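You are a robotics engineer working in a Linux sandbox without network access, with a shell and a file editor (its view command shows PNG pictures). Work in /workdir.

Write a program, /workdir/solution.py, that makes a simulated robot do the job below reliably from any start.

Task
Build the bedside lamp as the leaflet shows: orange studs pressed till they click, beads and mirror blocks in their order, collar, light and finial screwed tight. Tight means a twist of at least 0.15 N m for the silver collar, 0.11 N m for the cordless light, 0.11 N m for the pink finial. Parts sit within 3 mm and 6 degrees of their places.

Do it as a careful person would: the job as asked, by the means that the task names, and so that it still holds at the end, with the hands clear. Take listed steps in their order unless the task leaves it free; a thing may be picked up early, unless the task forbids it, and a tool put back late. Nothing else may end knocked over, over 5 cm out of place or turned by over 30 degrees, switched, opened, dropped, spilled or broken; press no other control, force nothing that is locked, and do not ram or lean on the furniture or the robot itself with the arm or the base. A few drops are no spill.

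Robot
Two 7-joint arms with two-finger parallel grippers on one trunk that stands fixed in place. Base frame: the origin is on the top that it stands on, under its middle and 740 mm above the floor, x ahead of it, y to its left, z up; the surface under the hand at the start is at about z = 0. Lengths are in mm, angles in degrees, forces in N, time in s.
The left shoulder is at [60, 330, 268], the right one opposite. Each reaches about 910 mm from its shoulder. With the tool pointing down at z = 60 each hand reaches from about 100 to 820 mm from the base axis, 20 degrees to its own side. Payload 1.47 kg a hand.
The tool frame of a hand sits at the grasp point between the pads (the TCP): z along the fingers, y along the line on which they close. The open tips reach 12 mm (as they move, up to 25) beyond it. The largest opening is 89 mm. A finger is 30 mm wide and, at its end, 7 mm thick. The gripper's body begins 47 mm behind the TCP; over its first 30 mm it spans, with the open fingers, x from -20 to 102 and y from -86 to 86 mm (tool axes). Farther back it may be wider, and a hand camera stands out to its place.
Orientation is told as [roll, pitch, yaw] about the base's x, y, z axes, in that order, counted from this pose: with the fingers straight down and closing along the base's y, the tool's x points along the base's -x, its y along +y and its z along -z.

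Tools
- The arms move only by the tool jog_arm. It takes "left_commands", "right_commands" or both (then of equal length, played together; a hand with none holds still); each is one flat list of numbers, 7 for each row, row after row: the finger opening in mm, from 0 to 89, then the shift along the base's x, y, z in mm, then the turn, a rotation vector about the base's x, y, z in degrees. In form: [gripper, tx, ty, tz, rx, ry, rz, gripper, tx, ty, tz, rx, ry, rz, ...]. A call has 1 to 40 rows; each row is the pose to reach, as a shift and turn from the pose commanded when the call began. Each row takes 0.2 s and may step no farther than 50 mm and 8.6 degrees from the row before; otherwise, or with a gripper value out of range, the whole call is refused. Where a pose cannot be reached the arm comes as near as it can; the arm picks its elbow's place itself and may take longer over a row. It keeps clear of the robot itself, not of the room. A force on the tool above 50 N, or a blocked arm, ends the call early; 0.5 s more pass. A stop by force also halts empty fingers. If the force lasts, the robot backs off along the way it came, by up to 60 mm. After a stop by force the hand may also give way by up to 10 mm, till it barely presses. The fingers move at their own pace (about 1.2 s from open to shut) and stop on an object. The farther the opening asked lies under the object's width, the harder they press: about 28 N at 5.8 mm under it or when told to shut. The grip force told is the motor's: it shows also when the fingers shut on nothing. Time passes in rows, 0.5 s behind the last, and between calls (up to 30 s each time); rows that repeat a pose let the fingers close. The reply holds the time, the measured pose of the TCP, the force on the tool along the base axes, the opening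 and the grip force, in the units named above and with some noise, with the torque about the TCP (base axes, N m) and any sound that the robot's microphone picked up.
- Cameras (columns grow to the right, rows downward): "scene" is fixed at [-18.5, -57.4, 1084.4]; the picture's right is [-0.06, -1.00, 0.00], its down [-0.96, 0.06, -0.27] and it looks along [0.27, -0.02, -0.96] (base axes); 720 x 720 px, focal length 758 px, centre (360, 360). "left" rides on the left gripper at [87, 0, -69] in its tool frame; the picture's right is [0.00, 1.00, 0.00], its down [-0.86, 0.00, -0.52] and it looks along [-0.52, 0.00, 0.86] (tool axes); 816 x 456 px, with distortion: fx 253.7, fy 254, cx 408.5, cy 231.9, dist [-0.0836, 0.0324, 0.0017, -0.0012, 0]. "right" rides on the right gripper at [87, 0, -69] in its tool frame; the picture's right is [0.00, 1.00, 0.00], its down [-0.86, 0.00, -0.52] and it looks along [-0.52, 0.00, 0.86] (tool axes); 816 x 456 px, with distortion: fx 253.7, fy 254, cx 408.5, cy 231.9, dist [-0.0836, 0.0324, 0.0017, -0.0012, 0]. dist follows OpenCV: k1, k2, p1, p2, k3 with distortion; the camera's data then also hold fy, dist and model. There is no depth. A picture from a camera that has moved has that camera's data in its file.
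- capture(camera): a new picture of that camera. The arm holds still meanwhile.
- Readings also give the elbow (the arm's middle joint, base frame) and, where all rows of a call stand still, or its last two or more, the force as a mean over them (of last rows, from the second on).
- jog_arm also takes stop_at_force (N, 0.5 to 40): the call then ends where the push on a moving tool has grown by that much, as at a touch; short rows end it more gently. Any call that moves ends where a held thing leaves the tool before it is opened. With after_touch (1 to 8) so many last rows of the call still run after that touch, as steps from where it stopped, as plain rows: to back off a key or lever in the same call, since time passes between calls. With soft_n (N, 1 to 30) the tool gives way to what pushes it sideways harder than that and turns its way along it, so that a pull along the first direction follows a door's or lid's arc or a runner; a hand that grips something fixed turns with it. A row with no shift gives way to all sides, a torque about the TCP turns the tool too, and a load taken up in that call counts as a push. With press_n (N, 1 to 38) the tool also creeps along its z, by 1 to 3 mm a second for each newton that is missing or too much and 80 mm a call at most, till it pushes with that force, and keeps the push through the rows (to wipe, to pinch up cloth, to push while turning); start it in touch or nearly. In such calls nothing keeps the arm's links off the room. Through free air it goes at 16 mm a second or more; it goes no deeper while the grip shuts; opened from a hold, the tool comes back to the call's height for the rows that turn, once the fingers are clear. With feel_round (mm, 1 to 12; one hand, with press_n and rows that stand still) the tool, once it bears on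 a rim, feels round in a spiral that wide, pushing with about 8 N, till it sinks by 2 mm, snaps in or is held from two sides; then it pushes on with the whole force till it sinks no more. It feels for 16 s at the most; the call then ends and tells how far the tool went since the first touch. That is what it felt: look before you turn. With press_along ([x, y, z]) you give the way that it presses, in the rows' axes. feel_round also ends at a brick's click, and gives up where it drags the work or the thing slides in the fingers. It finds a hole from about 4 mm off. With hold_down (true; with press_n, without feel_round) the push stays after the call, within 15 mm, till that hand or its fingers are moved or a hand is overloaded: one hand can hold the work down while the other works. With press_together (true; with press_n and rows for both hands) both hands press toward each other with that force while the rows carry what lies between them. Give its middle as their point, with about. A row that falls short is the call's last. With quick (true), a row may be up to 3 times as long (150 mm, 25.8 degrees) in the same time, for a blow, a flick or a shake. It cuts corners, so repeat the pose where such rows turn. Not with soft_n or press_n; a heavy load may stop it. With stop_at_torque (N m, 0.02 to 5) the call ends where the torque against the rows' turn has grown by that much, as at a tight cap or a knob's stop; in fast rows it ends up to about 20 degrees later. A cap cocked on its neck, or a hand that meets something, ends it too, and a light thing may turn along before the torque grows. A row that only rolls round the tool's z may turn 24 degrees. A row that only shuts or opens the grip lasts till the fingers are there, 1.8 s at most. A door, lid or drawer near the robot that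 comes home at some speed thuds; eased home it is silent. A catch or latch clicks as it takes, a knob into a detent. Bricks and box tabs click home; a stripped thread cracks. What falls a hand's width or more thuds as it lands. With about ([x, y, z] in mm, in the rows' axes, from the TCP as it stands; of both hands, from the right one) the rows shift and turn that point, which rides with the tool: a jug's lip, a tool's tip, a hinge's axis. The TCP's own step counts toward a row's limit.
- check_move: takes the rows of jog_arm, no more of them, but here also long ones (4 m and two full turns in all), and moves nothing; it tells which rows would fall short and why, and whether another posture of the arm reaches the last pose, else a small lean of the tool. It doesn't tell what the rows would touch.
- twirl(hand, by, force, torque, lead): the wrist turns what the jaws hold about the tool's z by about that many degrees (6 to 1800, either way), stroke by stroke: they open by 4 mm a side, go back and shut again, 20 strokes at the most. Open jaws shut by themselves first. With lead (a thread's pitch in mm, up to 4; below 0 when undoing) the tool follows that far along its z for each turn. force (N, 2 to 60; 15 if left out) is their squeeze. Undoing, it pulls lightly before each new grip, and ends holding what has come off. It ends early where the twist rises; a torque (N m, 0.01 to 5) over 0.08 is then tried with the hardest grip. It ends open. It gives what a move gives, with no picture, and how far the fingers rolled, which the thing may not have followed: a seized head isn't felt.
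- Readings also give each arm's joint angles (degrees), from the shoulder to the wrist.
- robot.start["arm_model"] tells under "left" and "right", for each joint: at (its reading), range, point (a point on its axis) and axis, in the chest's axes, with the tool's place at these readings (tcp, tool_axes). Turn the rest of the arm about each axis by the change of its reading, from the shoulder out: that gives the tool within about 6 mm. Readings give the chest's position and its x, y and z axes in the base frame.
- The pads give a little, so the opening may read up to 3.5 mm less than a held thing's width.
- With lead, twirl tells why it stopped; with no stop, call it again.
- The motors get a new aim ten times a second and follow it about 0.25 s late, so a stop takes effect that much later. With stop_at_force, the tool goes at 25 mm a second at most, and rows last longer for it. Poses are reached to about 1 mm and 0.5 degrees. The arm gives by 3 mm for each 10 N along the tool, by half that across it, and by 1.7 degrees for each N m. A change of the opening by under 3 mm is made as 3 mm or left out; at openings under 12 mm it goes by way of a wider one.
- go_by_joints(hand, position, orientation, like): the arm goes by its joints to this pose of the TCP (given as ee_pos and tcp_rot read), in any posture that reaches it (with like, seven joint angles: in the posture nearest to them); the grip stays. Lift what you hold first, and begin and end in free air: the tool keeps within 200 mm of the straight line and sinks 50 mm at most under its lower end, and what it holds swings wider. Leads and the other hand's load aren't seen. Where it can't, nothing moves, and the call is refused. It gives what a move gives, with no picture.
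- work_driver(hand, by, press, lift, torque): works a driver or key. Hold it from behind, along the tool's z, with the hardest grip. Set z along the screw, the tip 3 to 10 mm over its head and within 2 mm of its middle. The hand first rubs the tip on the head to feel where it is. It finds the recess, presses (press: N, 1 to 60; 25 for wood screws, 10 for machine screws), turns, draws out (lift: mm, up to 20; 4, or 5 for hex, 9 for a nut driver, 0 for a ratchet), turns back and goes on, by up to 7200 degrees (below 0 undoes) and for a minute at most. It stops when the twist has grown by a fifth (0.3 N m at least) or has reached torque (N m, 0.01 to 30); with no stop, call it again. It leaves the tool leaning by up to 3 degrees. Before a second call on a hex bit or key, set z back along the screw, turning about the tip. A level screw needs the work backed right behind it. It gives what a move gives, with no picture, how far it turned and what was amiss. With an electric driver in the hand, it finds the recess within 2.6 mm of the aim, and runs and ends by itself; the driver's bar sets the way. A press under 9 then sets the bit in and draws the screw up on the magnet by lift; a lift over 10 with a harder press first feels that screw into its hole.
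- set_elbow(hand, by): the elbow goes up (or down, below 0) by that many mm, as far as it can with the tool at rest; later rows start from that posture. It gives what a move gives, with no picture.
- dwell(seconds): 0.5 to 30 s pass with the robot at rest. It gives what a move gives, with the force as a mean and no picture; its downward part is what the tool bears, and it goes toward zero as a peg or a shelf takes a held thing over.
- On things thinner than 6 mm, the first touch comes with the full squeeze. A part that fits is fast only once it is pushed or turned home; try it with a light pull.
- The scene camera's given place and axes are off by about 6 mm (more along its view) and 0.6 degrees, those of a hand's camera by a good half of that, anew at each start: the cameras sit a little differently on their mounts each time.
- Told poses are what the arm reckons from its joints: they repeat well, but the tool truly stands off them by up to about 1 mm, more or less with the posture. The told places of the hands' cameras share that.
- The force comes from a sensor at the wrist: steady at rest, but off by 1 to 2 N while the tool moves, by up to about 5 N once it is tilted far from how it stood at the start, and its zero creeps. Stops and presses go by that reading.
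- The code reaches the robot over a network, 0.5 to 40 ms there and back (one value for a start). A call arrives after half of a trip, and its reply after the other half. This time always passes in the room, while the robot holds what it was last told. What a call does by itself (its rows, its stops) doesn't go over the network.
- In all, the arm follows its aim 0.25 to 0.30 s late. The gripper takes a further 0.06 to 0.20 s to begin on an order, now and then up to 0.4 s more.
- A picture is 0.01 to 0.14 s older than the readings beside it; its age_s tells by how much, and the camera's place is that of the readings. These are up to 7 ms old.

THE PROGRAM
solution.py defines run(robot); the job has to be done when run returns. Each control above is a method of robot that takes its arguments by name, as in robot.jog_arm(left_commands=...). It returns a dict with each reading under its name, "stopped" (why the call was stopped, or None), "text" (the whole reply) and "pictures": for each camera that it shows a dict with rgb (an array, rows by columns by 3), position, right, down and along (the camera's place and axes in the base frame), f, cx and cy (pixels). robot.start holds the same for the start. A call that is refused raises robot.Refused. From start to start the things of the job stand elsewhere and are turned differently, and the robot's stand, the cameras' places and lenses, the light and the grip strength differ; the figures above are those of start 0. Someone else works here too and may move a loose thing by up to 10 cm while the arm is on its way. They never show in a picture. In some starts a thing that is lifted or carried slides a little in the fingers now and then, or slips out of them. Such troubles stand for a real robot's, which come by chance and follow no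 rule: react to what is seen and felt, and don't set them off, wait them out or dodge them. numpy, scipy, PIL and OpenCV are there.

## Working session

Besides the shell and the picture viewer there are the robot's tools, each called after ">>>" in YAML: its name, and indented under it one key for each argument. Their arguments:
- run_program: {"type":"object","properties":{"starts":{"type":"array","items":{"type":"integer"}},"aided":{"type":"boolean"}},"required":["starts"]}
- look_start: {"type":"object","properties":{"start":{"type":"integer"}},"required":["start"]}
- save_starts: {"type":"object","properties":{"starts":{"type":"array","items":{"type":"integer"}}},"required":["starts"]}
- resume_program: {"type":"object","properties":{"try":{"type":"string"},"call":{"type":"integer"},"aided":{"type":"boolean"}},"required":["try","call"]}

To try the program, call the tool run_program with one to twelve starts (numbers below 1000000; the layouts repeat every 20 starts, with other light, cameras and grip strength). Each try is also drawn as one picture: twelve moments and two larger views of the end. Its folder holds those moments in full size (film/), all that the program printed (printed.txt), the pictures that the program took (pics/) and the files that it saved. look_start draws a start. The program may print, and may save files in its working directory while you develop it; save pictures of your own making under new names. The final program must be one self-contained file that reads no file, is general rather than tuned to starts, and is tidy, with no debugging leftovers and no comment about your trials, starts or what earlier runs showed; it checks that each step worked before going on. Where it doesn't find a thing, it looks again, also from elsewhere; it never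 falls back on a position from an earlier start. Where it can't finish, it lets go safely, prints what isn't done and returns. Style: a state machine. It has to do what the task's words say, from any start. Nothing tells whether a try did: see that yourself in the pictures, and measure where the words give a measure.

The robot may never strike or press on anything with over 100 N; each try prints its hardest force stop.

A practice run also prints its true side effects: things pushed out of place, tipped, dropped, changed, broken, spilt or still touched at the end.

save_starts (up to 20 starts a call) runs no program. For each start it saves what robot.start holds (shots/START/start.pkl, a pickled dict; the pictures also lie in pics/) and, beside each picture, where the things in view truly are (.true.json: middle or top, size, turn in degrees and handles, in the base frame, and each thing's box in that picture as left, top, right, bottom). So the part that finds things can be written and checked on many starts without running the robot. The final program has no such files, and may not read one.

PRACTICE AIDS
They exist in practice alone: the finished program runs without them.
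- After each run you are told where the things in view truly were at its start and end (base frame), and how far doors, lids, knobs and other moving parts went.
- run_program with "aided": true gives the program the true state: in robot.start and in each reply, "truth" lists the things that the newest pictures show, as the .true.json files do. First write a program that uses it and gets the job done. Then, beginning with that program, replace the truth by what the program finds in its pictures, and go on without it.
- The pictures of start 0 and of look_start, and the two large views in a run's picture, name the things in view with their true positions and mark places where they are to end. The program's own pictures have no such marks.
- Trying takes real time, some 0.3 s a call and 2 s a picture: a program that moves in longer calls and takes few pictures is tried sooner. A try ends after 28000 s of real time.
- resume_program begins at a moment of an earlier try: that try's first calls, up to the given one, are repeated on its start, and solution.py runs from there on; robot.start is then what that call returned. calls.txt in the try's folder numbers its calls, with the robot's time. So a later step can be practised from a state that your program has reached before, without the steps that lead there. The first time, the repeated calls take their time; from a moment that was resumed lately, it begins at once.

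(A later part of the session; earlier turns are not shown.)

```bash
cd /workdir && cat > /tmp/sheet170.py <<'EOF'
import glob, re, sys
from PIL import Image, ImageDraw
run = sys.argv[1]
files = sorted(glob.glob(f'{run}/pics/*.png'), key=lambda p: (int(re.match(r'(\d+)', p.split('/')[-1]).group(1)), p))
names = [f.split('/')[-1] for f in files]
want = sys.argv[3:]
sel = [f for f in files if f.split('/')[-1].split('_')[0] in want]
W, H = 612, 342
cols = 3
rows = (len(sel) + cols - 1) // cols
sheet = Image.new('RGB', (cols * W, rows * H))
for i, f in enumerate(sel):
    im = Image.open(f).convert('RGB').resize((W, H), Image.LANCZOS)
    ImageDraw.Draw(im).text((4, 4), f.split('/')[-1], fill=(255, 255, 0))
    sheet.paste(im, (i % cols * W, i // cols * H))
sheet.save(sys.argv[2])
EOF
ls runs/033_start170/pics | grep png | sort -n | awk -F_ '$1>640 {printf "%s ", $0} END {print ""}' | sed 's/.png//g; s/_left/L/g; s/_right/R/g' | fold -w 220; sed -n '1160,1235p' runs/033_start170/calls.txt | awk '{printf "%s:%s ", $1, $4} END {print ""}' | fold -w 220
```

```text
643L 648L 651L 656L 664L 670R 675R 680R 684R 691R 695R 700R 705R 710R 715R 729R 734R 740R 744R 749R 754R 760R 765R 773L 777L 781L 785L 789L 793L 797L 801L 805L 811R 816R 820R 824R 828R 832R 836R 840R 844R 848R 853R 859R 
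863R 869R 874R 879R 887L 891L 895L 899L 903L 907L 911L 915L 919L 926R 930R 934R 938R 942R 946R 950R 954R 958R 964L 969L 974L 983L 990L 996L 1004L 1009L 1014L 1019L 1025L 1029L 1033L 1037L 1042L 1046L 1050L 1054L 1058L 10
64R 1068R 1072R 1076R 1080R 1084R 1088R 1092R 1096R 1100R 1106R 1112R 1116R 1121R 1126R 1131R 1139L 1143L 1147L 1151L 1155L 1159L 1163L 1167L 1172L 1178R 1182R 1186R 1190R 1194R 1198R 1202R 1206R 1210R 1214R 1219R 1227L 
1243L 1248L 1253L 1256L 1260L 1273L 1279R 1284R 1290R 1304R 1309R 1314R 1317R 1325R 1330R 1335R 1340R 1345R 1350R 1355R 1372R 1377R 1382R 1385R 1389R 1399R 1403R 1408R 1413R 1416R 1420R 1422R 1429R 1435L 1440L 1445L 1448
L 1456L 1461L 1467L 1473L 1479L 1484L 1497L 1502L 1507L 1522L 1527L 1532L 1535L 1539L 1553L 
1160:jog_arm 1161:capture 1162:jog_arm 1163:jog_arm 1164:jog_arm 1165:go_by_joints 1166:go_by_joints 1167:check_move 1168:jog_arm 1169:jog_arm 1170:jog_arm 1171:jog_arm 1172:go_by_joints 1173:go_by_joints 1174:check_move
 1175:jog_arm 1176:capture 1177:jog_arm 1178:go_by_joints 1179:check_move 1180:jog_arm 1181:capture 1182:jog_arm 1183:go_by_joints 1184:check_move 1185:jog_arm 1186:capture 1187:jog_arm 1188:jog_arm 1189:capture 1190:jog
_arm 1191:go_by_joints 1192:check_move 1193:capture 1194:jog_arm 1195:jog_arm 1196:jog_arm 1197:jog_arm 1198:jog_arm 1199:jog_arm 1200:twirl 1201:jog_arm 1202:twirl 1203:jog_arm 1204:jog_arm 1205:capture 1206:go_by_joint
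s 1207:go_by_joints 1208:go_by_joints 1209:check_move 1210:jog_arm 1211:capture 1212:jog_arm 1213:go_by_joints 1214:check_move 1215:jog_arm 1216:capture 1217:jog_arm 1218:go_by_joints 1219:go_by_joints 1220:check_move 12
21:jog_arm 1222:capture 1223:jog_arm 1224:jog_arm 1225:jog_arm 1226:go_by_joints 1227:check_move 1228:jog_arm 1229:jog_arm 1230:jog_arm 1231:jog_arm 1232:go_by_joints 1233:check_move 1234:jog_arm 1235:capture 
```

```bash
cd /workdir && python /tmp/sheet170.py runs/033_start170 /tmp/s170a.png 1243 1248 1253 1256 1260 1273 1279 1284 1290 && python /tmp/sheet170.py runs/033_start170 /tmp/s170b.png 715 729 734 740 744 749 754 760 765
```

```text
(no output)
```

View /tmp/s170a.png

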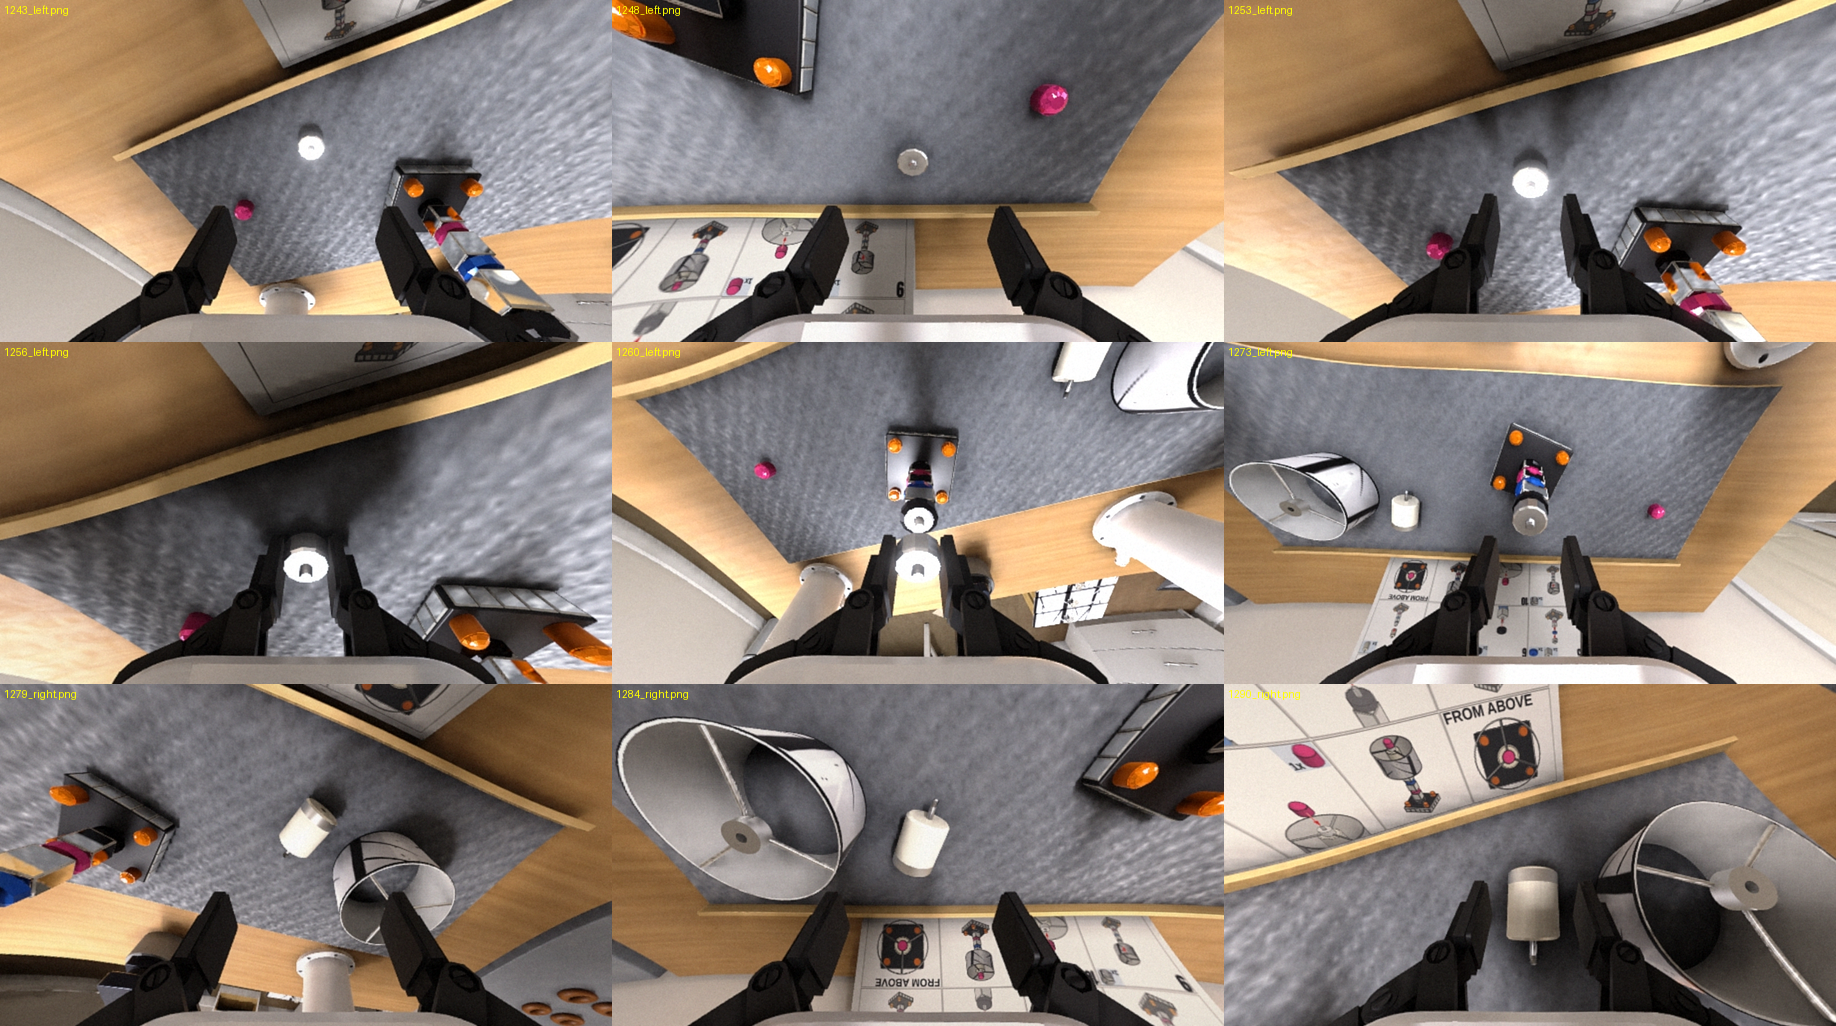

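View /tmp/s170b.png

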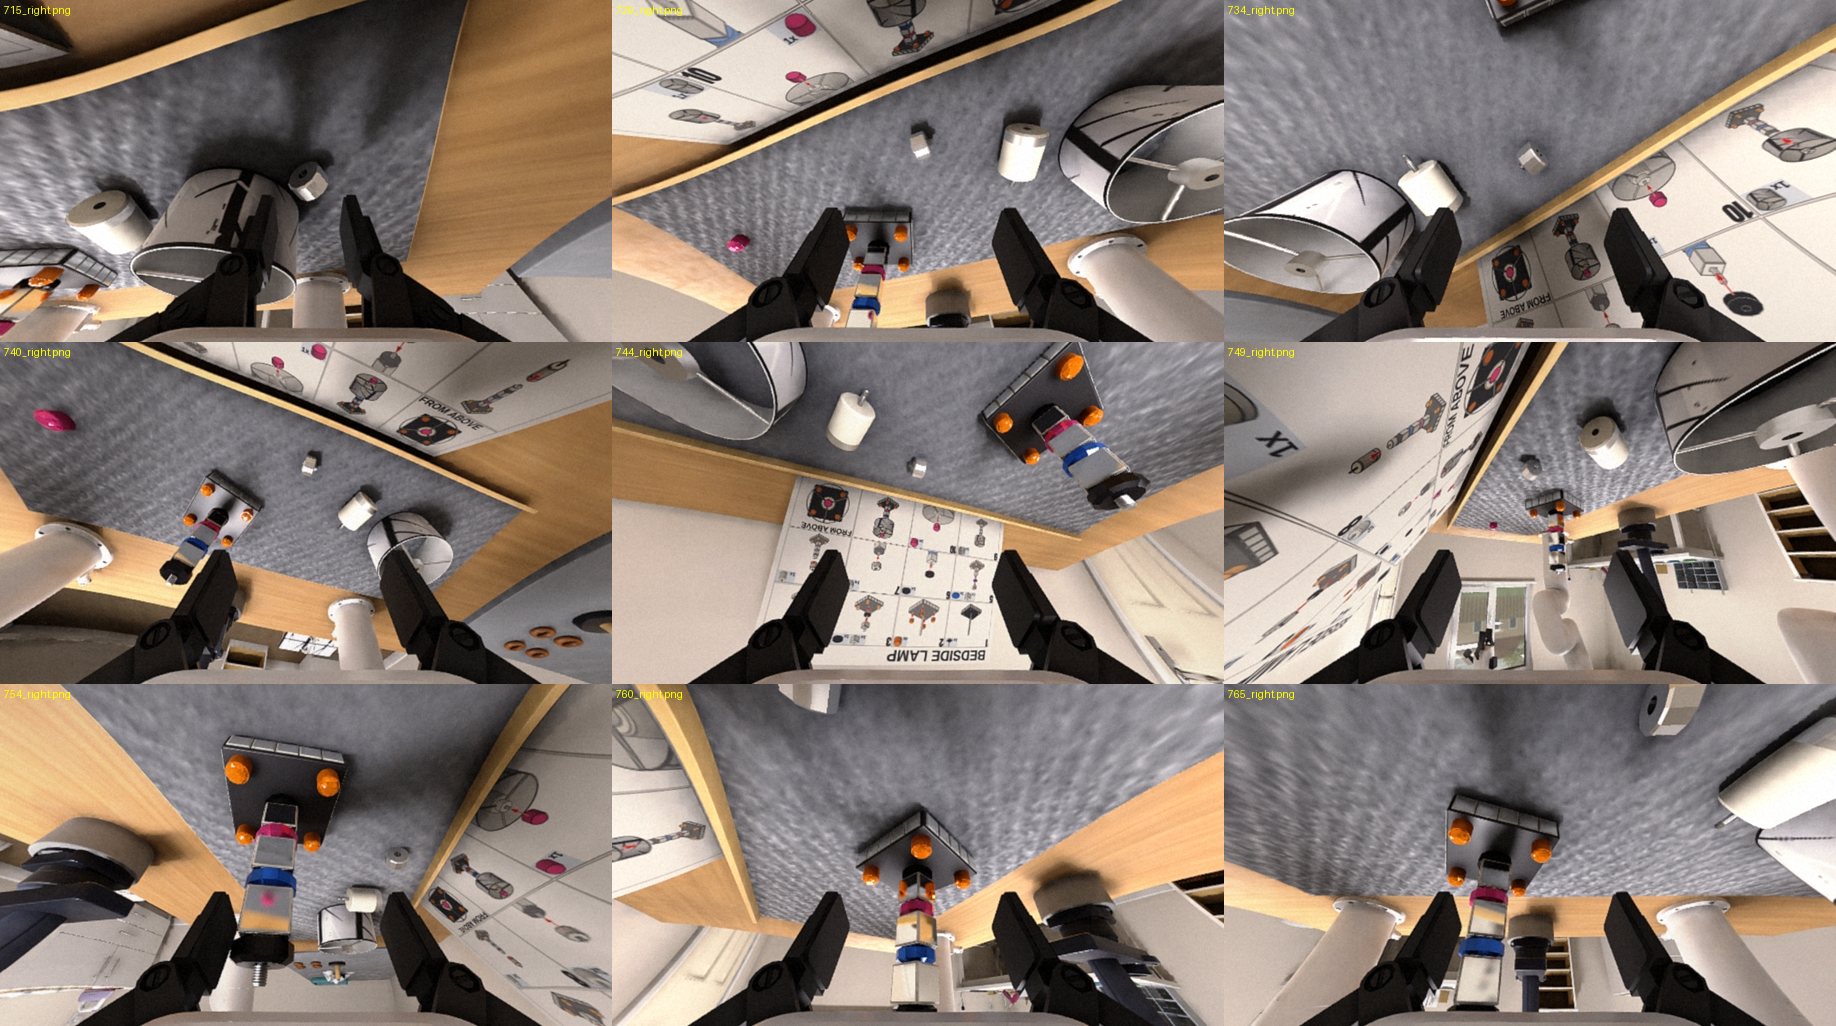

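```bash
cd /workdir && for s in 141 144 145 146 147 148 149 151 162 163 178; do echo "== $s: $(grep twirl runs/033_start$s/calls.txt | awk '{printf "%s@%s ", $1,$2}')"; done; for s in 141 145 146; do echo "-- $s"; ls runs/033_start$s/pics | grep png | sort -n | tail -48 | sed 's/.png//g; s/_left/L/g; s/_right/R/g' | tr '\n' ' '; echo; done; sed -n 1752,1954p solution.py
```

```text
== 141: 533@964.0 534@1002.0 639@1223.0 640@1262.0 701@1392.3 702@1453.1 703@1505.1 
== 144: 562@958.2 564@998.7 617@1148.6 618@1187.8 679@1324.9 680@1377.7 681@1437.5 
== 145: 549@890.9 550@928.9 632@1135.0 633@1176.0 768@1439.6 769@1491.2 770@1550.7 
== 146: 599@978.2 600@1015.5 653@1146.6 654@1175.8 738@1360.4 739@1412.3 740@1472.4 
== 147: 531@886.5 532@926.7 592@1078.0 593@1123.8 673@1283.9 674@1334.9 675@1393.0 
== 148: 500@843.0 501@882.9 555@1025.4 556@1064.5 615@1195.5 616@1247.4 617@1306.8 
== 149: 544@900.4 545@939.4 598@1063.1 599@1102.0 681@1263.7 682@1314.9 683@1374.7 
== 151: 577@955.6 578@994.3 630@1128.6 631@1166.8 720@1370.4 721@1423.4 723@1484.1 
== 162: 569@962.2 570@999.8 623@1137.4 624@1177.4 712@1376.2 713@1428.2 714@1478.8 715@1491.3 
== 163: 541@845.4 542@885.1 594@1020.6 595@1058.9 697@1264.4 698@1316.5 699@1377.5 
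== 178: 611@1034.0 612@1073.2 667@1221.7 668@1261.6 729@1397.7 730@1449.0 731@1507.8 
-- 141
498L 503L 508L 511L 515L 523L 527L 532L 540R 543R 547R 556R 560R 565R 570R 573R 577R 588R 595L 600L 604L 609L 614L 619L 624L 630L 637R 642R 651L 667R 672R 678R 681R 685R 698R 702R 707R 712R 716R 720R 722R 729R 735L 740L 747R 750R 754R 764R 
-- 145
554L 557L 561L 570L 577R 582R 588R 591R 595R 603R 607R 613R 618R 631R 636R 644L 659L 664L 670L 673L 677L 690L 696R 701R 707R 710R 714R 721L 725L 729L 733L 737L 742L 746L 754R 773R 778R 783R 786R 791R 793R 800R 806L 811L 816L 819L 823L 833L 
-- 146
573L 579L 582L 586L 593L 597L 602L 607L 611L 615L 623L 629R 634R 639R 643R 647R 655R 659R 664R 670R 686L 691L 696L 699L 704L 712L 718R 723R 728R 742R 747R 752R 755R 759R 761R 769R 775L 780L 785L 788L 792L 802L 809R 813R 817R 822R 827R 832R 
            arm.move(self.over_place(height), approach.frame, stop_at_force=8)
        return self.set_stud if step.kind is STUD else self.start_thread if step.kind.twist else self.slide_on

    def set_stud(self):
        """Feels the stud onto its pin and presses as hard as the grip allows."""
        arm = self.arm
        self.room.clicks = 0
        arm.feel_down(STUD_PUSH, 3)
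        if not self.room.clicks and (self.height_left() > 4.5 or apart(arm.position, self.over_place(0)) > 5):
            raise Setback("the stud did not find its pin")
        return self.let_go

    def press_stud(self):
        """Presses on a stud that has not clicked, with the shut fingers."""
        frames, over_stud = [hand_frame(yaw) for yaw in range(0, 360, 15)], self.room.place.at(STUD.height + 2)
        approach = self.enter(from_above(self.arms, over_stud, UP * tip_reach(0.0), frames, 0.0))
        arm, touch = self.arm, approach.position - UP * 2
        arm.set_opening(0)
        arm.move(touch + UP * 14, approach.frame)
        arm.jog(touch - UP * 4, pace=1.5, stop_at_force=4)
        if not arm.stopped:
            self.room.unchecked = False
            raise Setback("the stud is not on its pin")
        arm.press_for_click(HARDEST_PUSH)
        arm.rise(8)
        arm.set_opening(STUD.width + SPREAD)
        if not self.room.clicks:
            self.report("the stud did not click")
        return self.check

    def slide_on(self):
        """Feels the load onto the post, and lowers it as far as the hand can follow."""
        arm, step = self.arm, self.step
        lowest = 0 if self.room.lean else max(MAT_TOP + POST_TOP - POST_IN_HAND - self.over_place(0)[2], 0)
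        for _ in range(5):
            arm.jog(arm.position + UP * (lowest - self.height_left()), pace=1.5, stop_at_force=4)
            touch = self.height_left()
            if touch < lowest + 4:
                break
            if self.room.lies_on_block and touch < FEELING_REACH:     # so that no feeling reaches and spins it
                arm.move(arm.position + UP * (FEELING_REACH + 4.5 - touch))
            arm.feel_down(FEELING_PUSH, 4)
            if self.height_left() > max(touch - 3, step.lead_in - 8) or apart(arm.position, self.over_place(0)) > 7:
                raise Setback(f"the {step.kind.name} did not slide on")
        self.home = not step.kind.square or self.height_left() < 4
        return self.let_go

    def start_thread(self):
        """Sets the load on its thread; once that has caught, the load stands low and resists a pull."""
        arm, kind = self.arm, self.step.kind
        arm.jog(self.over_place(0), pace=1.2, stop_at_force=5)
        if self.height_left() > kind.travel + 0.9:
            arm.feel_down(FEELING_PUSH, 3)
            if self.height_left() > kind.travel + 0.9 and not arm.is_held_back():
                raise Setback(f"the {kind.name} did not find its thread")
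        return self.screw

    def screw(self):
        """Turns the part down its thread till the twist has risen to what holds it tight."""
        arm, kind, seat = self.arm, self.step.kind, self.over_place(0)[2]
        arm.relax()
        self.room.unchecked, arm.load, arm.opening = True, None, kind.width + SPREAD
        height = arm.position[2]
        for _ in range(5):
            lead = kind.pitch if height > seat else 0.0
            arm.call("twirl", hand=arm.side, by=720, force=25, torque=kind.twist, lead=lead)
            advance = kind.pitch * arm.rolled / 360
            self.thread_left, height = self.thread_left - advance, max(height - advance, seat)
            if "torque asked" in (arm.stopped or ""):
                self.home, self.thread_left = self.thread_left < 0.7, 0.0
            if arm.stopped:
                break
            if abs(height - arm.position[2]) > 1.5:
                arm.nudge(UP * (height - arm.position[2]), stop_at_force=5)
        if not self.home:
            self.report(f"the {kind.name} may not be tight yet")
        arm.set_opening(kind.width + SPREAD)
        return self.check

    def let_go(self):
        self.room.unchecked = True
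        self.arm.release()
        return self.check

    def check(self):
        """Looks, from up to three sides, whether the step's part sits in its place."""
        room, kind, arm = self.room, self.step.kind, self.arm
        views, sighted, part = [], False, None
        while len(views) < 3 and not part:
            if views or room.lean or apart(arm.position, room.place.foot) > 30:
                views.append(self.look_at(room.place.at(kind.height * 0.8), 90, views, room.place))
            else:
                arm.rise(50 if kind is STUD else np.inf)
                views.append(arm.look())
            sighted = sighted or self.sight_lamp(views[-1])
            part = room.locate_fitted(views)
        if not (part or sighted):
            self.lose_lamp()
        if not part and (kind.large or not self.searched):
            self.searched, room.last_seen, room.unchecked = True, room.place.foot, not kind.large
            self.report(f"the {kind.name} does not show in its place")
            return self.search
        self.part = part if part and not kind.square else room.place
        if not (room.clicks if kind is STUD else self.home):
            return self.press_stud if kind is STUD and self.setbacks % 3 < 2 else self.take_hold
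        if room.lies_on_block and self.is_block_spun(views[-1:]):
            self.report(f"the block under the {kind.name} stands askew")
            self.undoing, self.spins = True, self.spins + 1
            if self.spins <= MOST_SPINS:
                return self.take_hold
        room.built.append(Part(kind, self.step.place, room.base.frame.T @ self.part.frame))
        self.begin_step()
        return self.choose

    def is_block_spun(self, views):
        """Looks, from up to three sides, whether the block under the step's part stands askew."""
        room = self.room
        while True:
            block = room.locate_covered(views)
            room.built[-1].frame = room.base.frame.T @ block.frame
            spun = abs(wrap(room.built[-1].yaw, 90)) > 4.5
            if not spun or len(views) == 3:
                return spun
            views.append(self.look_at(block.centre, 60, views))

    def take_hold(self):
        """Grips the part where it should sit: to feel, square or take it off, or to try its snap or thread."""
        room, kind = self.room, self.step.kind
        place = Part(kind, room.place.at(kind.travel), turn(UP * self.skew) @ self.part.frame)
        any_grip = not (kind is STUD or kind.twist or self.undoing or self.skew)
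        approach = self.hover(grip for grip in grips(self.arms, place) if any_grip
                              or grip.way_out[2] > 0.99 and can_fit(place.seen_from(grip.position, grip.frame), room))
        excess = self.close_on(place, approach.position, approach.frame)
        if excess < 0:
            room.unchecked = self.undoing = False
            raise Setback(f"the {kind.name} is not on the lamp")
        if excess > 0:
            self.home |= kind.square     # it is there; how it is turned will show under the next bead
            raise Setback(f"the {kind.name} jams the fingers")
        if kind.twist:
            return self.screw
        if kind is STUD:
            room.clicks = 1      # if it holds and does not pop, it has clicked unheard
            return self.let_go if self.arm.is_held_back() and room.clicks else self.set_stud
        self.home = True
        return self.take_off if self.undoing or self.skew else self.let_go

    def take_off(self):
        """Draws the held bead or block off the post."""
        self.room.unchecked, self.skew = False, 0.0
        self.arm.move(self.arm.position + UP * (self.step.lead_in + 8), pace=4.0, stop_at_force=10)
        self.home = False
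        return self.choose

    def step_back(self):
        """Goes back to the step of the block that has been laid bare."""
        skew = wrap(self.room.built.pop().yaw, 90)
        self.begin_step()
        self.room.unchecked, self.skew = True, skew * (abs(skew) > MOST_SQUARING)
        return self.check

    # Setbacks and the end

    def sits_on_lamp(self):
        """Whether the load is on its pin, post or thread, where the hand must not pull at it."""
        arm, step = self.arm, self.step
        if self.room.base is None or arm.load.kind is not step.kind or apart(arm.position, self.over_place(0)) >= 6:
            return False
        sunk = step.lead_in - self.height_left()
        return sunk > 6 or sunk > -4 and arm.is_held_back()

    def recover(self):
        """Gets the hand free and up, and starts over on the step."""
        room, arm = self.room, self.arm
        if arm.load and self.sits_on_lamp():
            return self.let_go
        if room.base and room.last_seen is not None and apart(room.last_seen, room.place.foot) < 12:
            room.unchecked = True
        arm.stand()
        arm.rise()
        return self.choose if room.base or room.loose or room.built or arm.load else self.survey

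    def finish(self):
        for self.arm in self.arms:
            self.arm.park()
        print("The lamp is built." + " Not done: squaring a mirror block." * (self.spins > MOST_SPINS))

    def give_up(self):
        """Lets go of what is held, takes the hands away and tells what is left to do."""
        for self.arm in self.arms:
            with suppress(*TROUBLES):
                if self.arm.load and not self.sits_on_lamp():
                    self.set_down()
            with suppress(*TROUBLES):
                self.arm.lay_down()
            with suppress(*TROUBLES):
                self.arm.park()
        left = [step.kind.name for step in LEAFLET[len(self.room.built):]]
        print("Not done:", ", ".join(left or ["taking the hands clear"]) + ".")


def run(robot):
    LampBuilder(robot).run()
```

```bash
cd /workdir && python /tmp/sheet170.py runs/033_start141 /tmp/s141.png 573 577 588 595 600 604 609 614 619 624 630 637 642 651 && python /tmp/sheet170.py runs/033_start146 /tmp/s146.png 788 792 802 809 813 817 822 827 832 && python /tmp/sheet170.py runs/033_start145 /tmp/s145.png 707 710 714 721 725 733 742 754 773 786 791 800 && sed -n 500,600p runs/033_start141/calls.txt | awk '{printf "%s:%s@%s ", $1, $4, $2} END {print ""}' | fold -w 220
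```

```text
500:jog_arm@844.7 501:jog_arm@848.6 502:jog_arm@849.7 503:jog_arm@865.3 504:jog_arm@866.6 505:jog_arm@868.1 506:jog_arm@869.3 507:capture@869.3 508:go_by_joints@871.6 509:check_move@871.6 510:jog_arm@873.7 511:capture@87
3.7 512:jog_arm@875.3 513:go_by_joints@877.4 514:check_move@877.5 515:jog_arm@879.0 516:capture@879.0 517:jog_arm@882.1 518:go_by_joints@884.7 519:check_move@884.7 520:jog_arm@886.2 521:capture@886.3 522:jog_arm@888.8 52
3:jog_arm@890.1 524:capture@890.2 525:jog_arm@891.9 526:go_by_joints@895.8 527:check_move@895.8 528:capture@895.9 529:jog_arm@897.5 530:jog_arm@900.4 531:jog_arm@911.4 532:jog_arm@912.4 533:twirl@964.0 534:twirl@1002.0 5
35:jog_arm@1002.8 536:jog_arm@1003.9 537:capture@1003.9 538:go_by_joints@1005.9 539:go_by_joints@1007.7 540:go_by_joints@1010.2 541:go_by_joints@1012.1 542:check_move@1012.1 543:jog_arm@1013.8 544:capture@1013.8 545:go_b
y_joints@1017.1 546:check_move@1017.1 547:jog_arm@1018.0 548:capture@1018.1 549:go_by_joints@1021.8 550:check_move@1021.8 551:jog_arm@1022.7 552:capture@1022.8 553:jog_arm@1023.9 554:go_by_joints@1026.1 555:check_move@10
26.1 556:jog_arm@1027.0 557:capture@1027.0 558:jog_arm@1028.2 559:go_by_joints@1033.1 560:check_move@1033.1 561:jog_arm@1034.0 562:capture@1034.0 563:jog_arm@1039.3 564:go_by_joints@1044.3 565:check_move@1044.3 566:jog_a
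rm@1045.4 567:capture@1045.5 568:jog_arm@1046.8 569:go_by_joints@1049.1 570:check_move@1049.1 571:jog_arm@1050.4 572:capture@1050.5 573:jog_arm@1051.6 574:jog_arm@1052.9 575:go_by_joints@1054.9 576:check_move@1054.9 577:
jog_arm@1055.8 578:capture@1055.8 579:go_by_joints@1058.6 580:go_by_joints@1060.3 581:go_by_joints@1062.1 582:go_by_joints@1063.8 583:check_move@1063.8 584:jog_arm@1065.2 585:capture@1065.2 586:jog_arm@1066.7 587:go_by_j
oints@1068.9 588:check_move@1068.9 589:jog_arm@1070.5 590:capture@1070.5 591:jog_arm@1075.5 592:go_by_joints@1077.9 593:go_by_joints@1079.5 594:go_by_joints@1082.2 595:go_by_joints@1084.2 596:check_move@1084.3 597:jog_ar
m@1086.8 598:capture@1086.8 599:jog_arm@1089.4 600:jog_arm@1091.2 
```

View /tmp/s141.png

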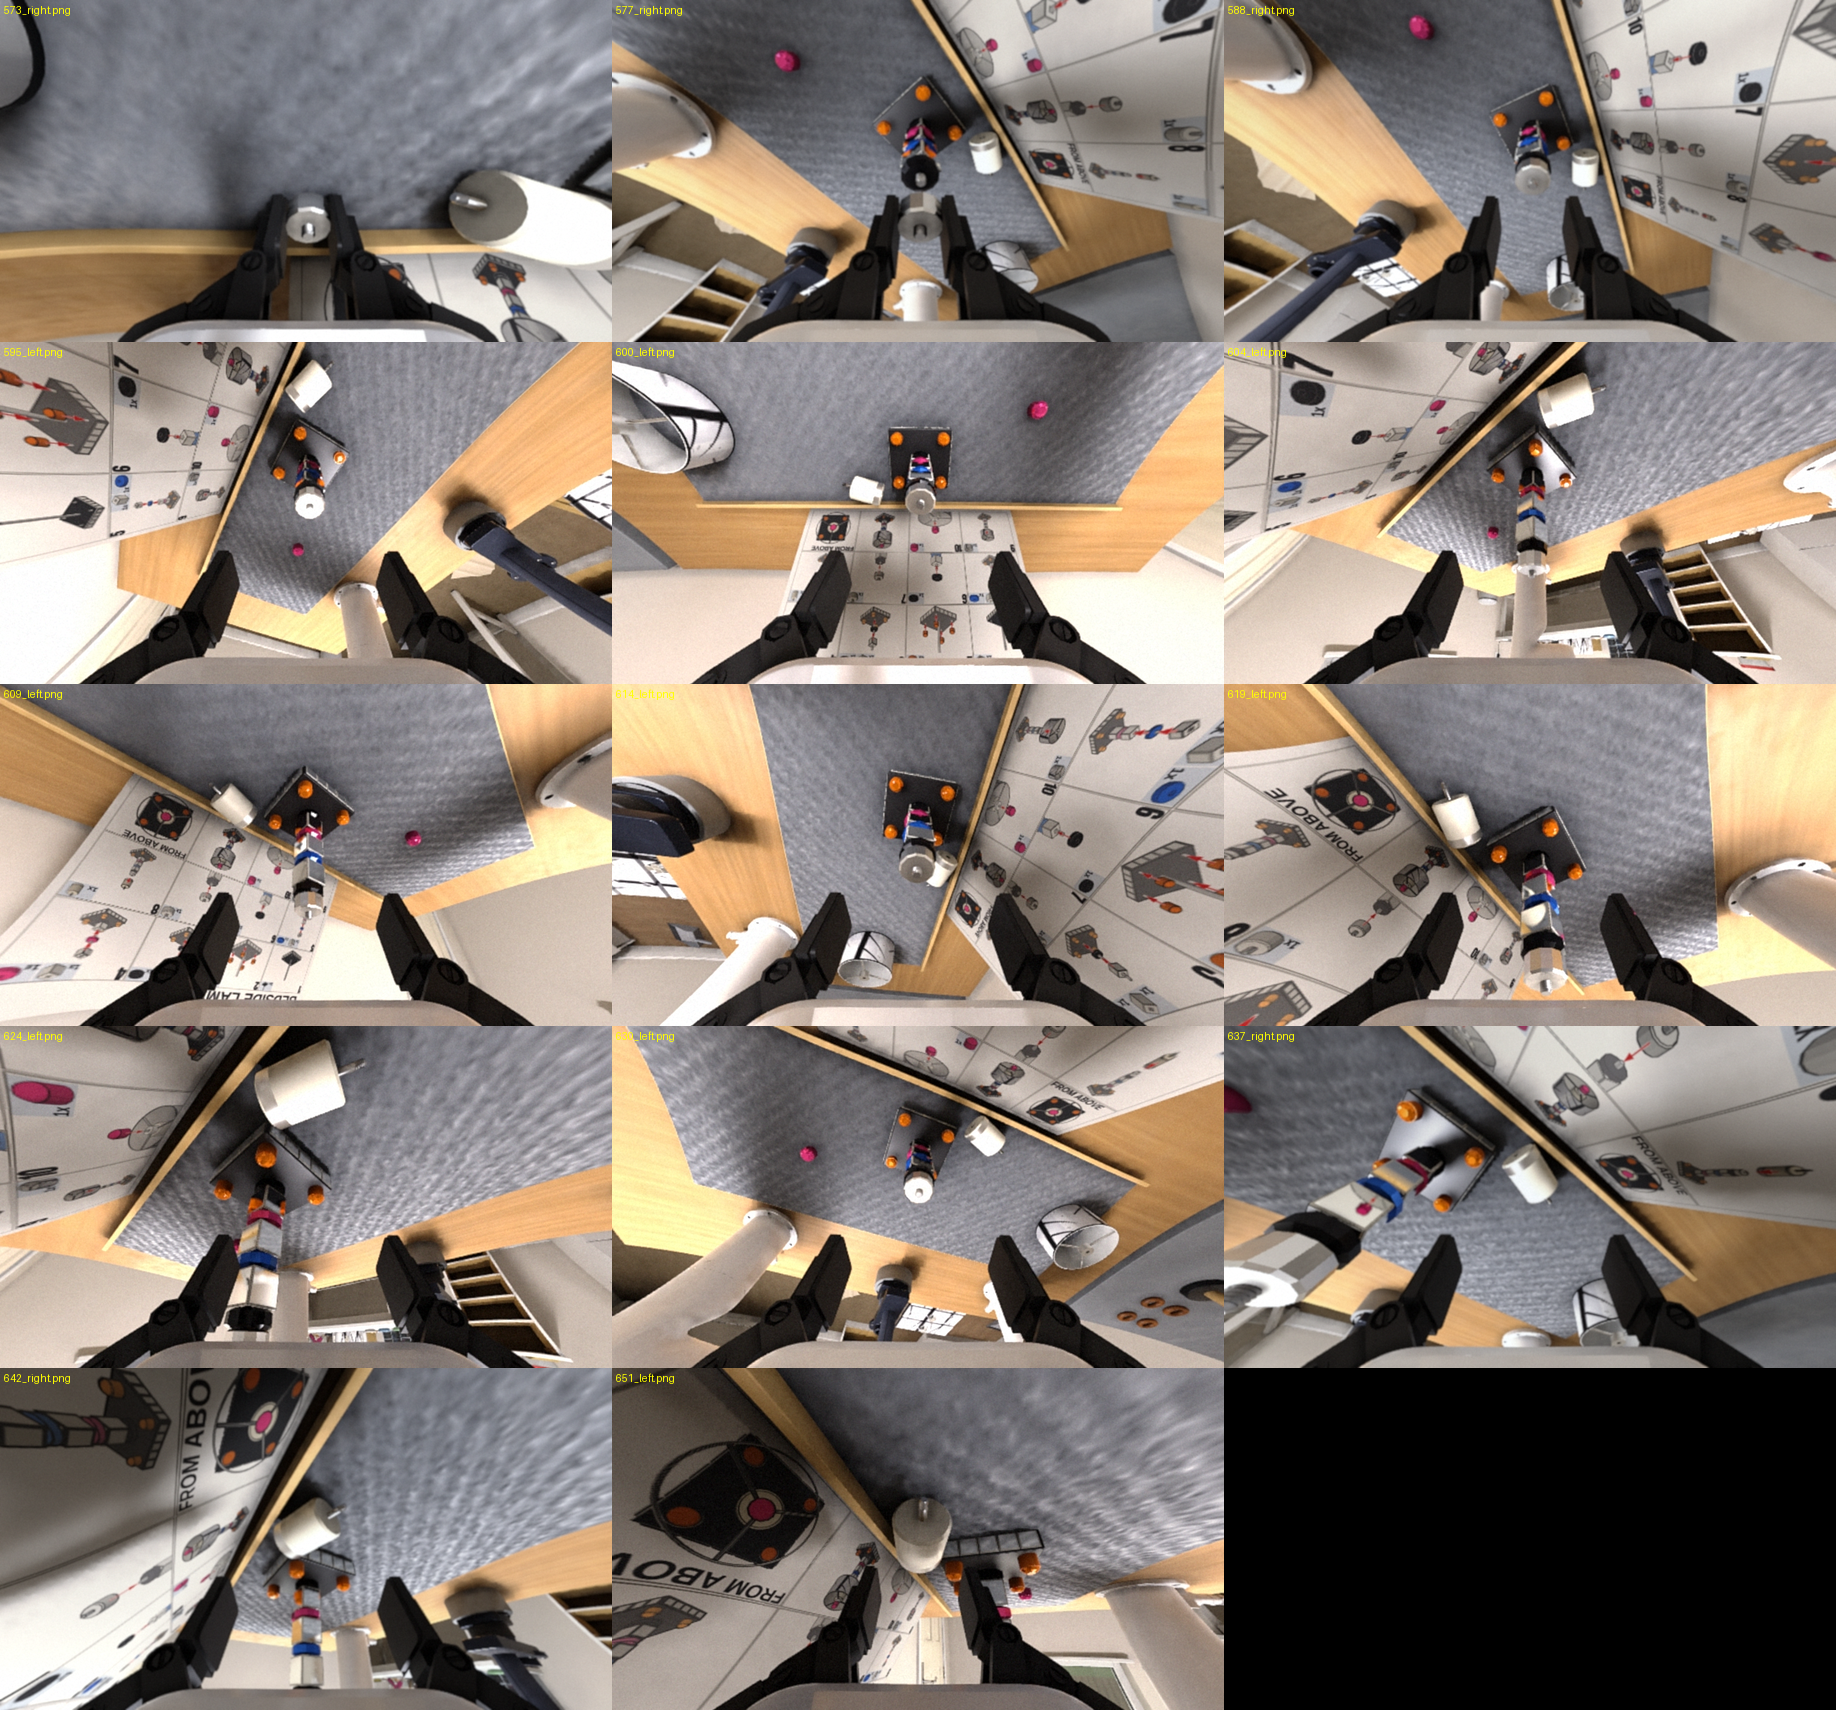

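View /tmp/s145.png

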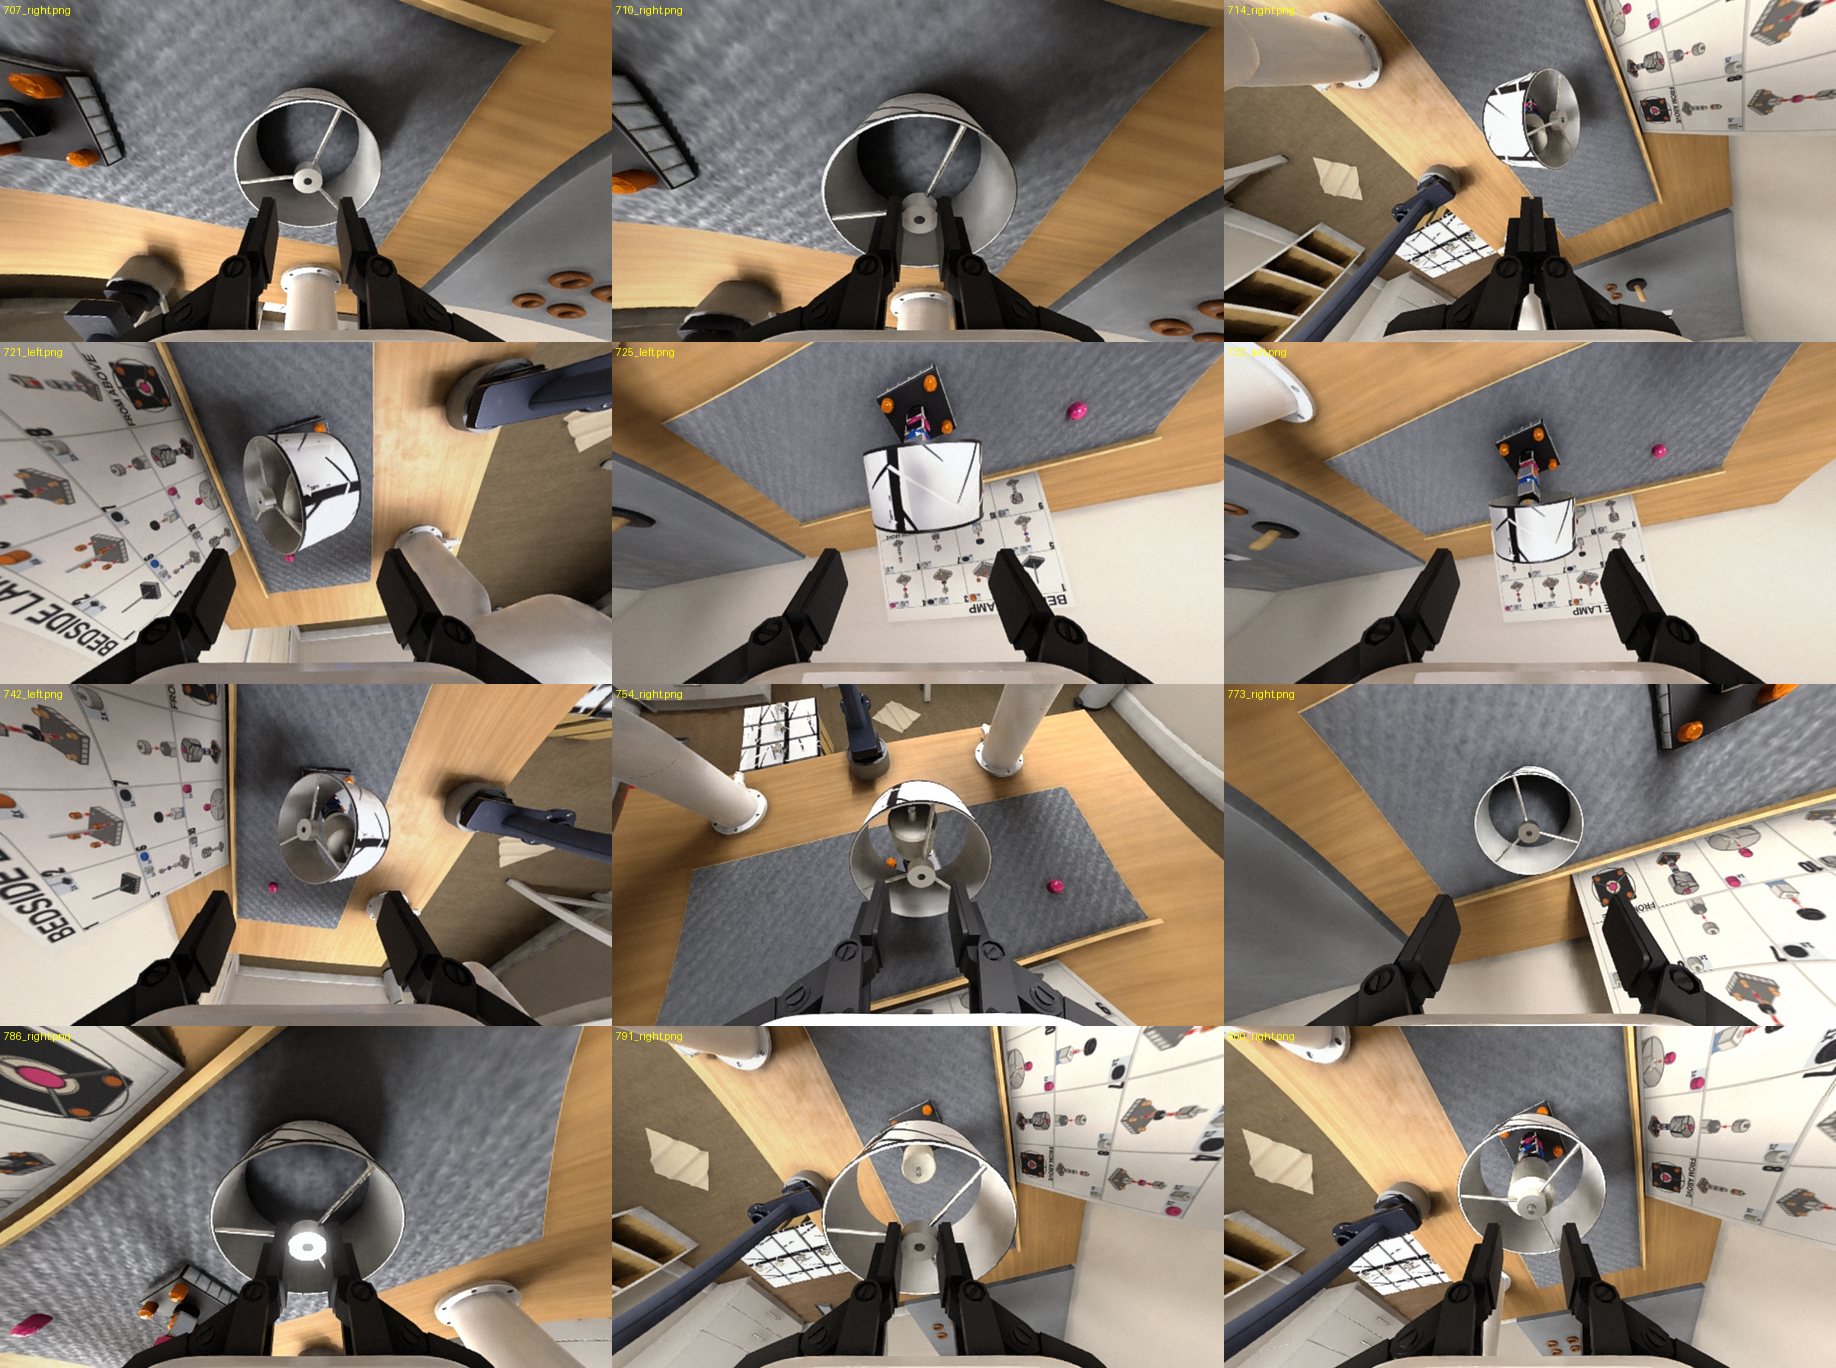

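```bash
cd /workdir && grep -n "MOST_SETBACKS\|SURE_SCORE =\|LEAST_SCORE =" solution.py && grep -n "    def search\|    def spots\|    def locate\|    def forget_moved\|    def best_views\|^class \|^def " solution.py | tr '\n' ';' | fold -w 220; cat runs/033_start170/pics/729_right.json; ls dev | tr '\n' ' '
```

```text
727:LEAST_SCORE, SURE_SCORE = 0.25, 0.36
1421:MOST_SETBACKS, MOST_STATES = 14, 160     # in one step of the leaflet
1466:            if state and (self.setbacks > MOST_SETBACKS or self.states > MOST_STATES):
20:class Setback(Exception):;26:def unit(v):;30:def turn(vector):;35:def turn_between(start, end):;40:def heading(angle):;44:def bearing(v):;48:def wrap(angle, period=360.0):;52:def angle_between(a, b):;56:def apart(a, b
):;61:def hand_frame(yaw, lean=0.0):;66:def upright_frame(axis, yaw=0.0):;74:class Solid:;101:def clearance(solids, points, radii=0.0, enough=40.0):;125:def tip_reach(opening):;130:def lattice(xs, ys, zs):;134:def finger
_points(opening):;146:def body_points():;161:def placed(points, position, frame):;166:class Chain:;242:def hand_outlines(opening):;257:def edge(point, along, one, other, crease=True, weight=1.0, tint=PLAIN):;266:def turn
ed_edges(profile, sides=36, sharp=50.0, weight=1.0, tint=PLAIN):;294:def moved_edges(edges, position, frame=np.eye(3)):;300:def dot_edges(middle, radius, weight):;307:def spoke_edges(inner, outer, height, width):;312:def
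 mirror_edges(half, inner):;321:def finger_edges():;333:class Kind:;354:def bead(colour, look):;389:class Part:;441:class Step:;461:def lamp_shape(steps):;477:class Mount:;486:def sample(image, pixels):;496:class View:;5
73:def firmness(contrast):;578:def match_edges(part, view, reach):;599:def rate(part, views):;610:def adjust(sightings, reaches, mounts=()):;655:def slide(part, views, span):;670:def ranked(parts):;674:def likeness(colou
rs, name):;688:def seen_from_above(views, points, measure):;698:def standing_out(colours, shown, on_mat):;708:def edginess(colours, shown):;714:def rim_fit(edges, radius, square):;731:def resting(kind, spot, floor, tilt=
0.0, angle=0.0):;739:class Room:;835:    def best_views(self, point, views, most=5):;843:    def locate(self, kind, spot, views):;869:    def locate_fallen(self, kind, spot, views):;887:    def locate_fitted(self, views)
:;897:    def locate_covered(self, views):;908:    def forget_moved(self, views, around):;915:    def spots(self, kind, views, by_rim=False):;942:    def search(self, kinds, views, around=None):;968:class Approach:;982:c
lass Arm:;1273:def cheapest(arms, position, frame, cost, ways, solids):;1290:def from_above(arms, point, held_at, frames, opening):;1296:def viewpoints(arms, point, distance, earlier, solids, subject):;1311:def rightings
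(load):;1322:def can_fit(load, room):;1334:def grip_yaws(part):;1343:def grips(arms, part):;1370:def landed(part):;1376:def set_downs(arm):;1407:def fittings(arm):;1429:class LampBuilder:;1563:    def search(self):;1953:
def run(robot):;{"position": [479.4, -107.2, 223.5], "right": [-0.3409, -0.9401, -0.0024], "down": [-0.8053, 0.2907, 0.5166], "along": [-0.4851, 0.1781, -0.8562], "f": 253.7, "cx": 408.5, "cy": 231.9, "fy": 254.0, "dist": [-0.0836, 0.0324, 0.0017, -0.0012, 0], "model": "radial", "age_s": 0.088}bare.pkl bare0.py bare1.py bare2.py beadon.py big0.py cal0.py cal1.py cap.py chk0.py chk1.py close0.py collect.py det0.py det1.py det2.py diag142.py ed.py edit6.py edit7.py edit8.py edit9.py ev.py extract.py feels.py hang0.py lamp0.py mats.pkl mh2.py mock.py mounts.pkl oracle.py oracle_samples.pkl orc1.py ov.py plan0.py plot.py ref0.py refusals.pkl scores.py shadedrop.py shape.py sheet.py side.pkl skew.py slideon.py spin.py sq.py sq0.py stackonly.py stuck.py sur0.py t1.py trials25.py under.pkl under0.py under1.py under2.py under3.py under4.py under5.py under6.py yaws.py 
```

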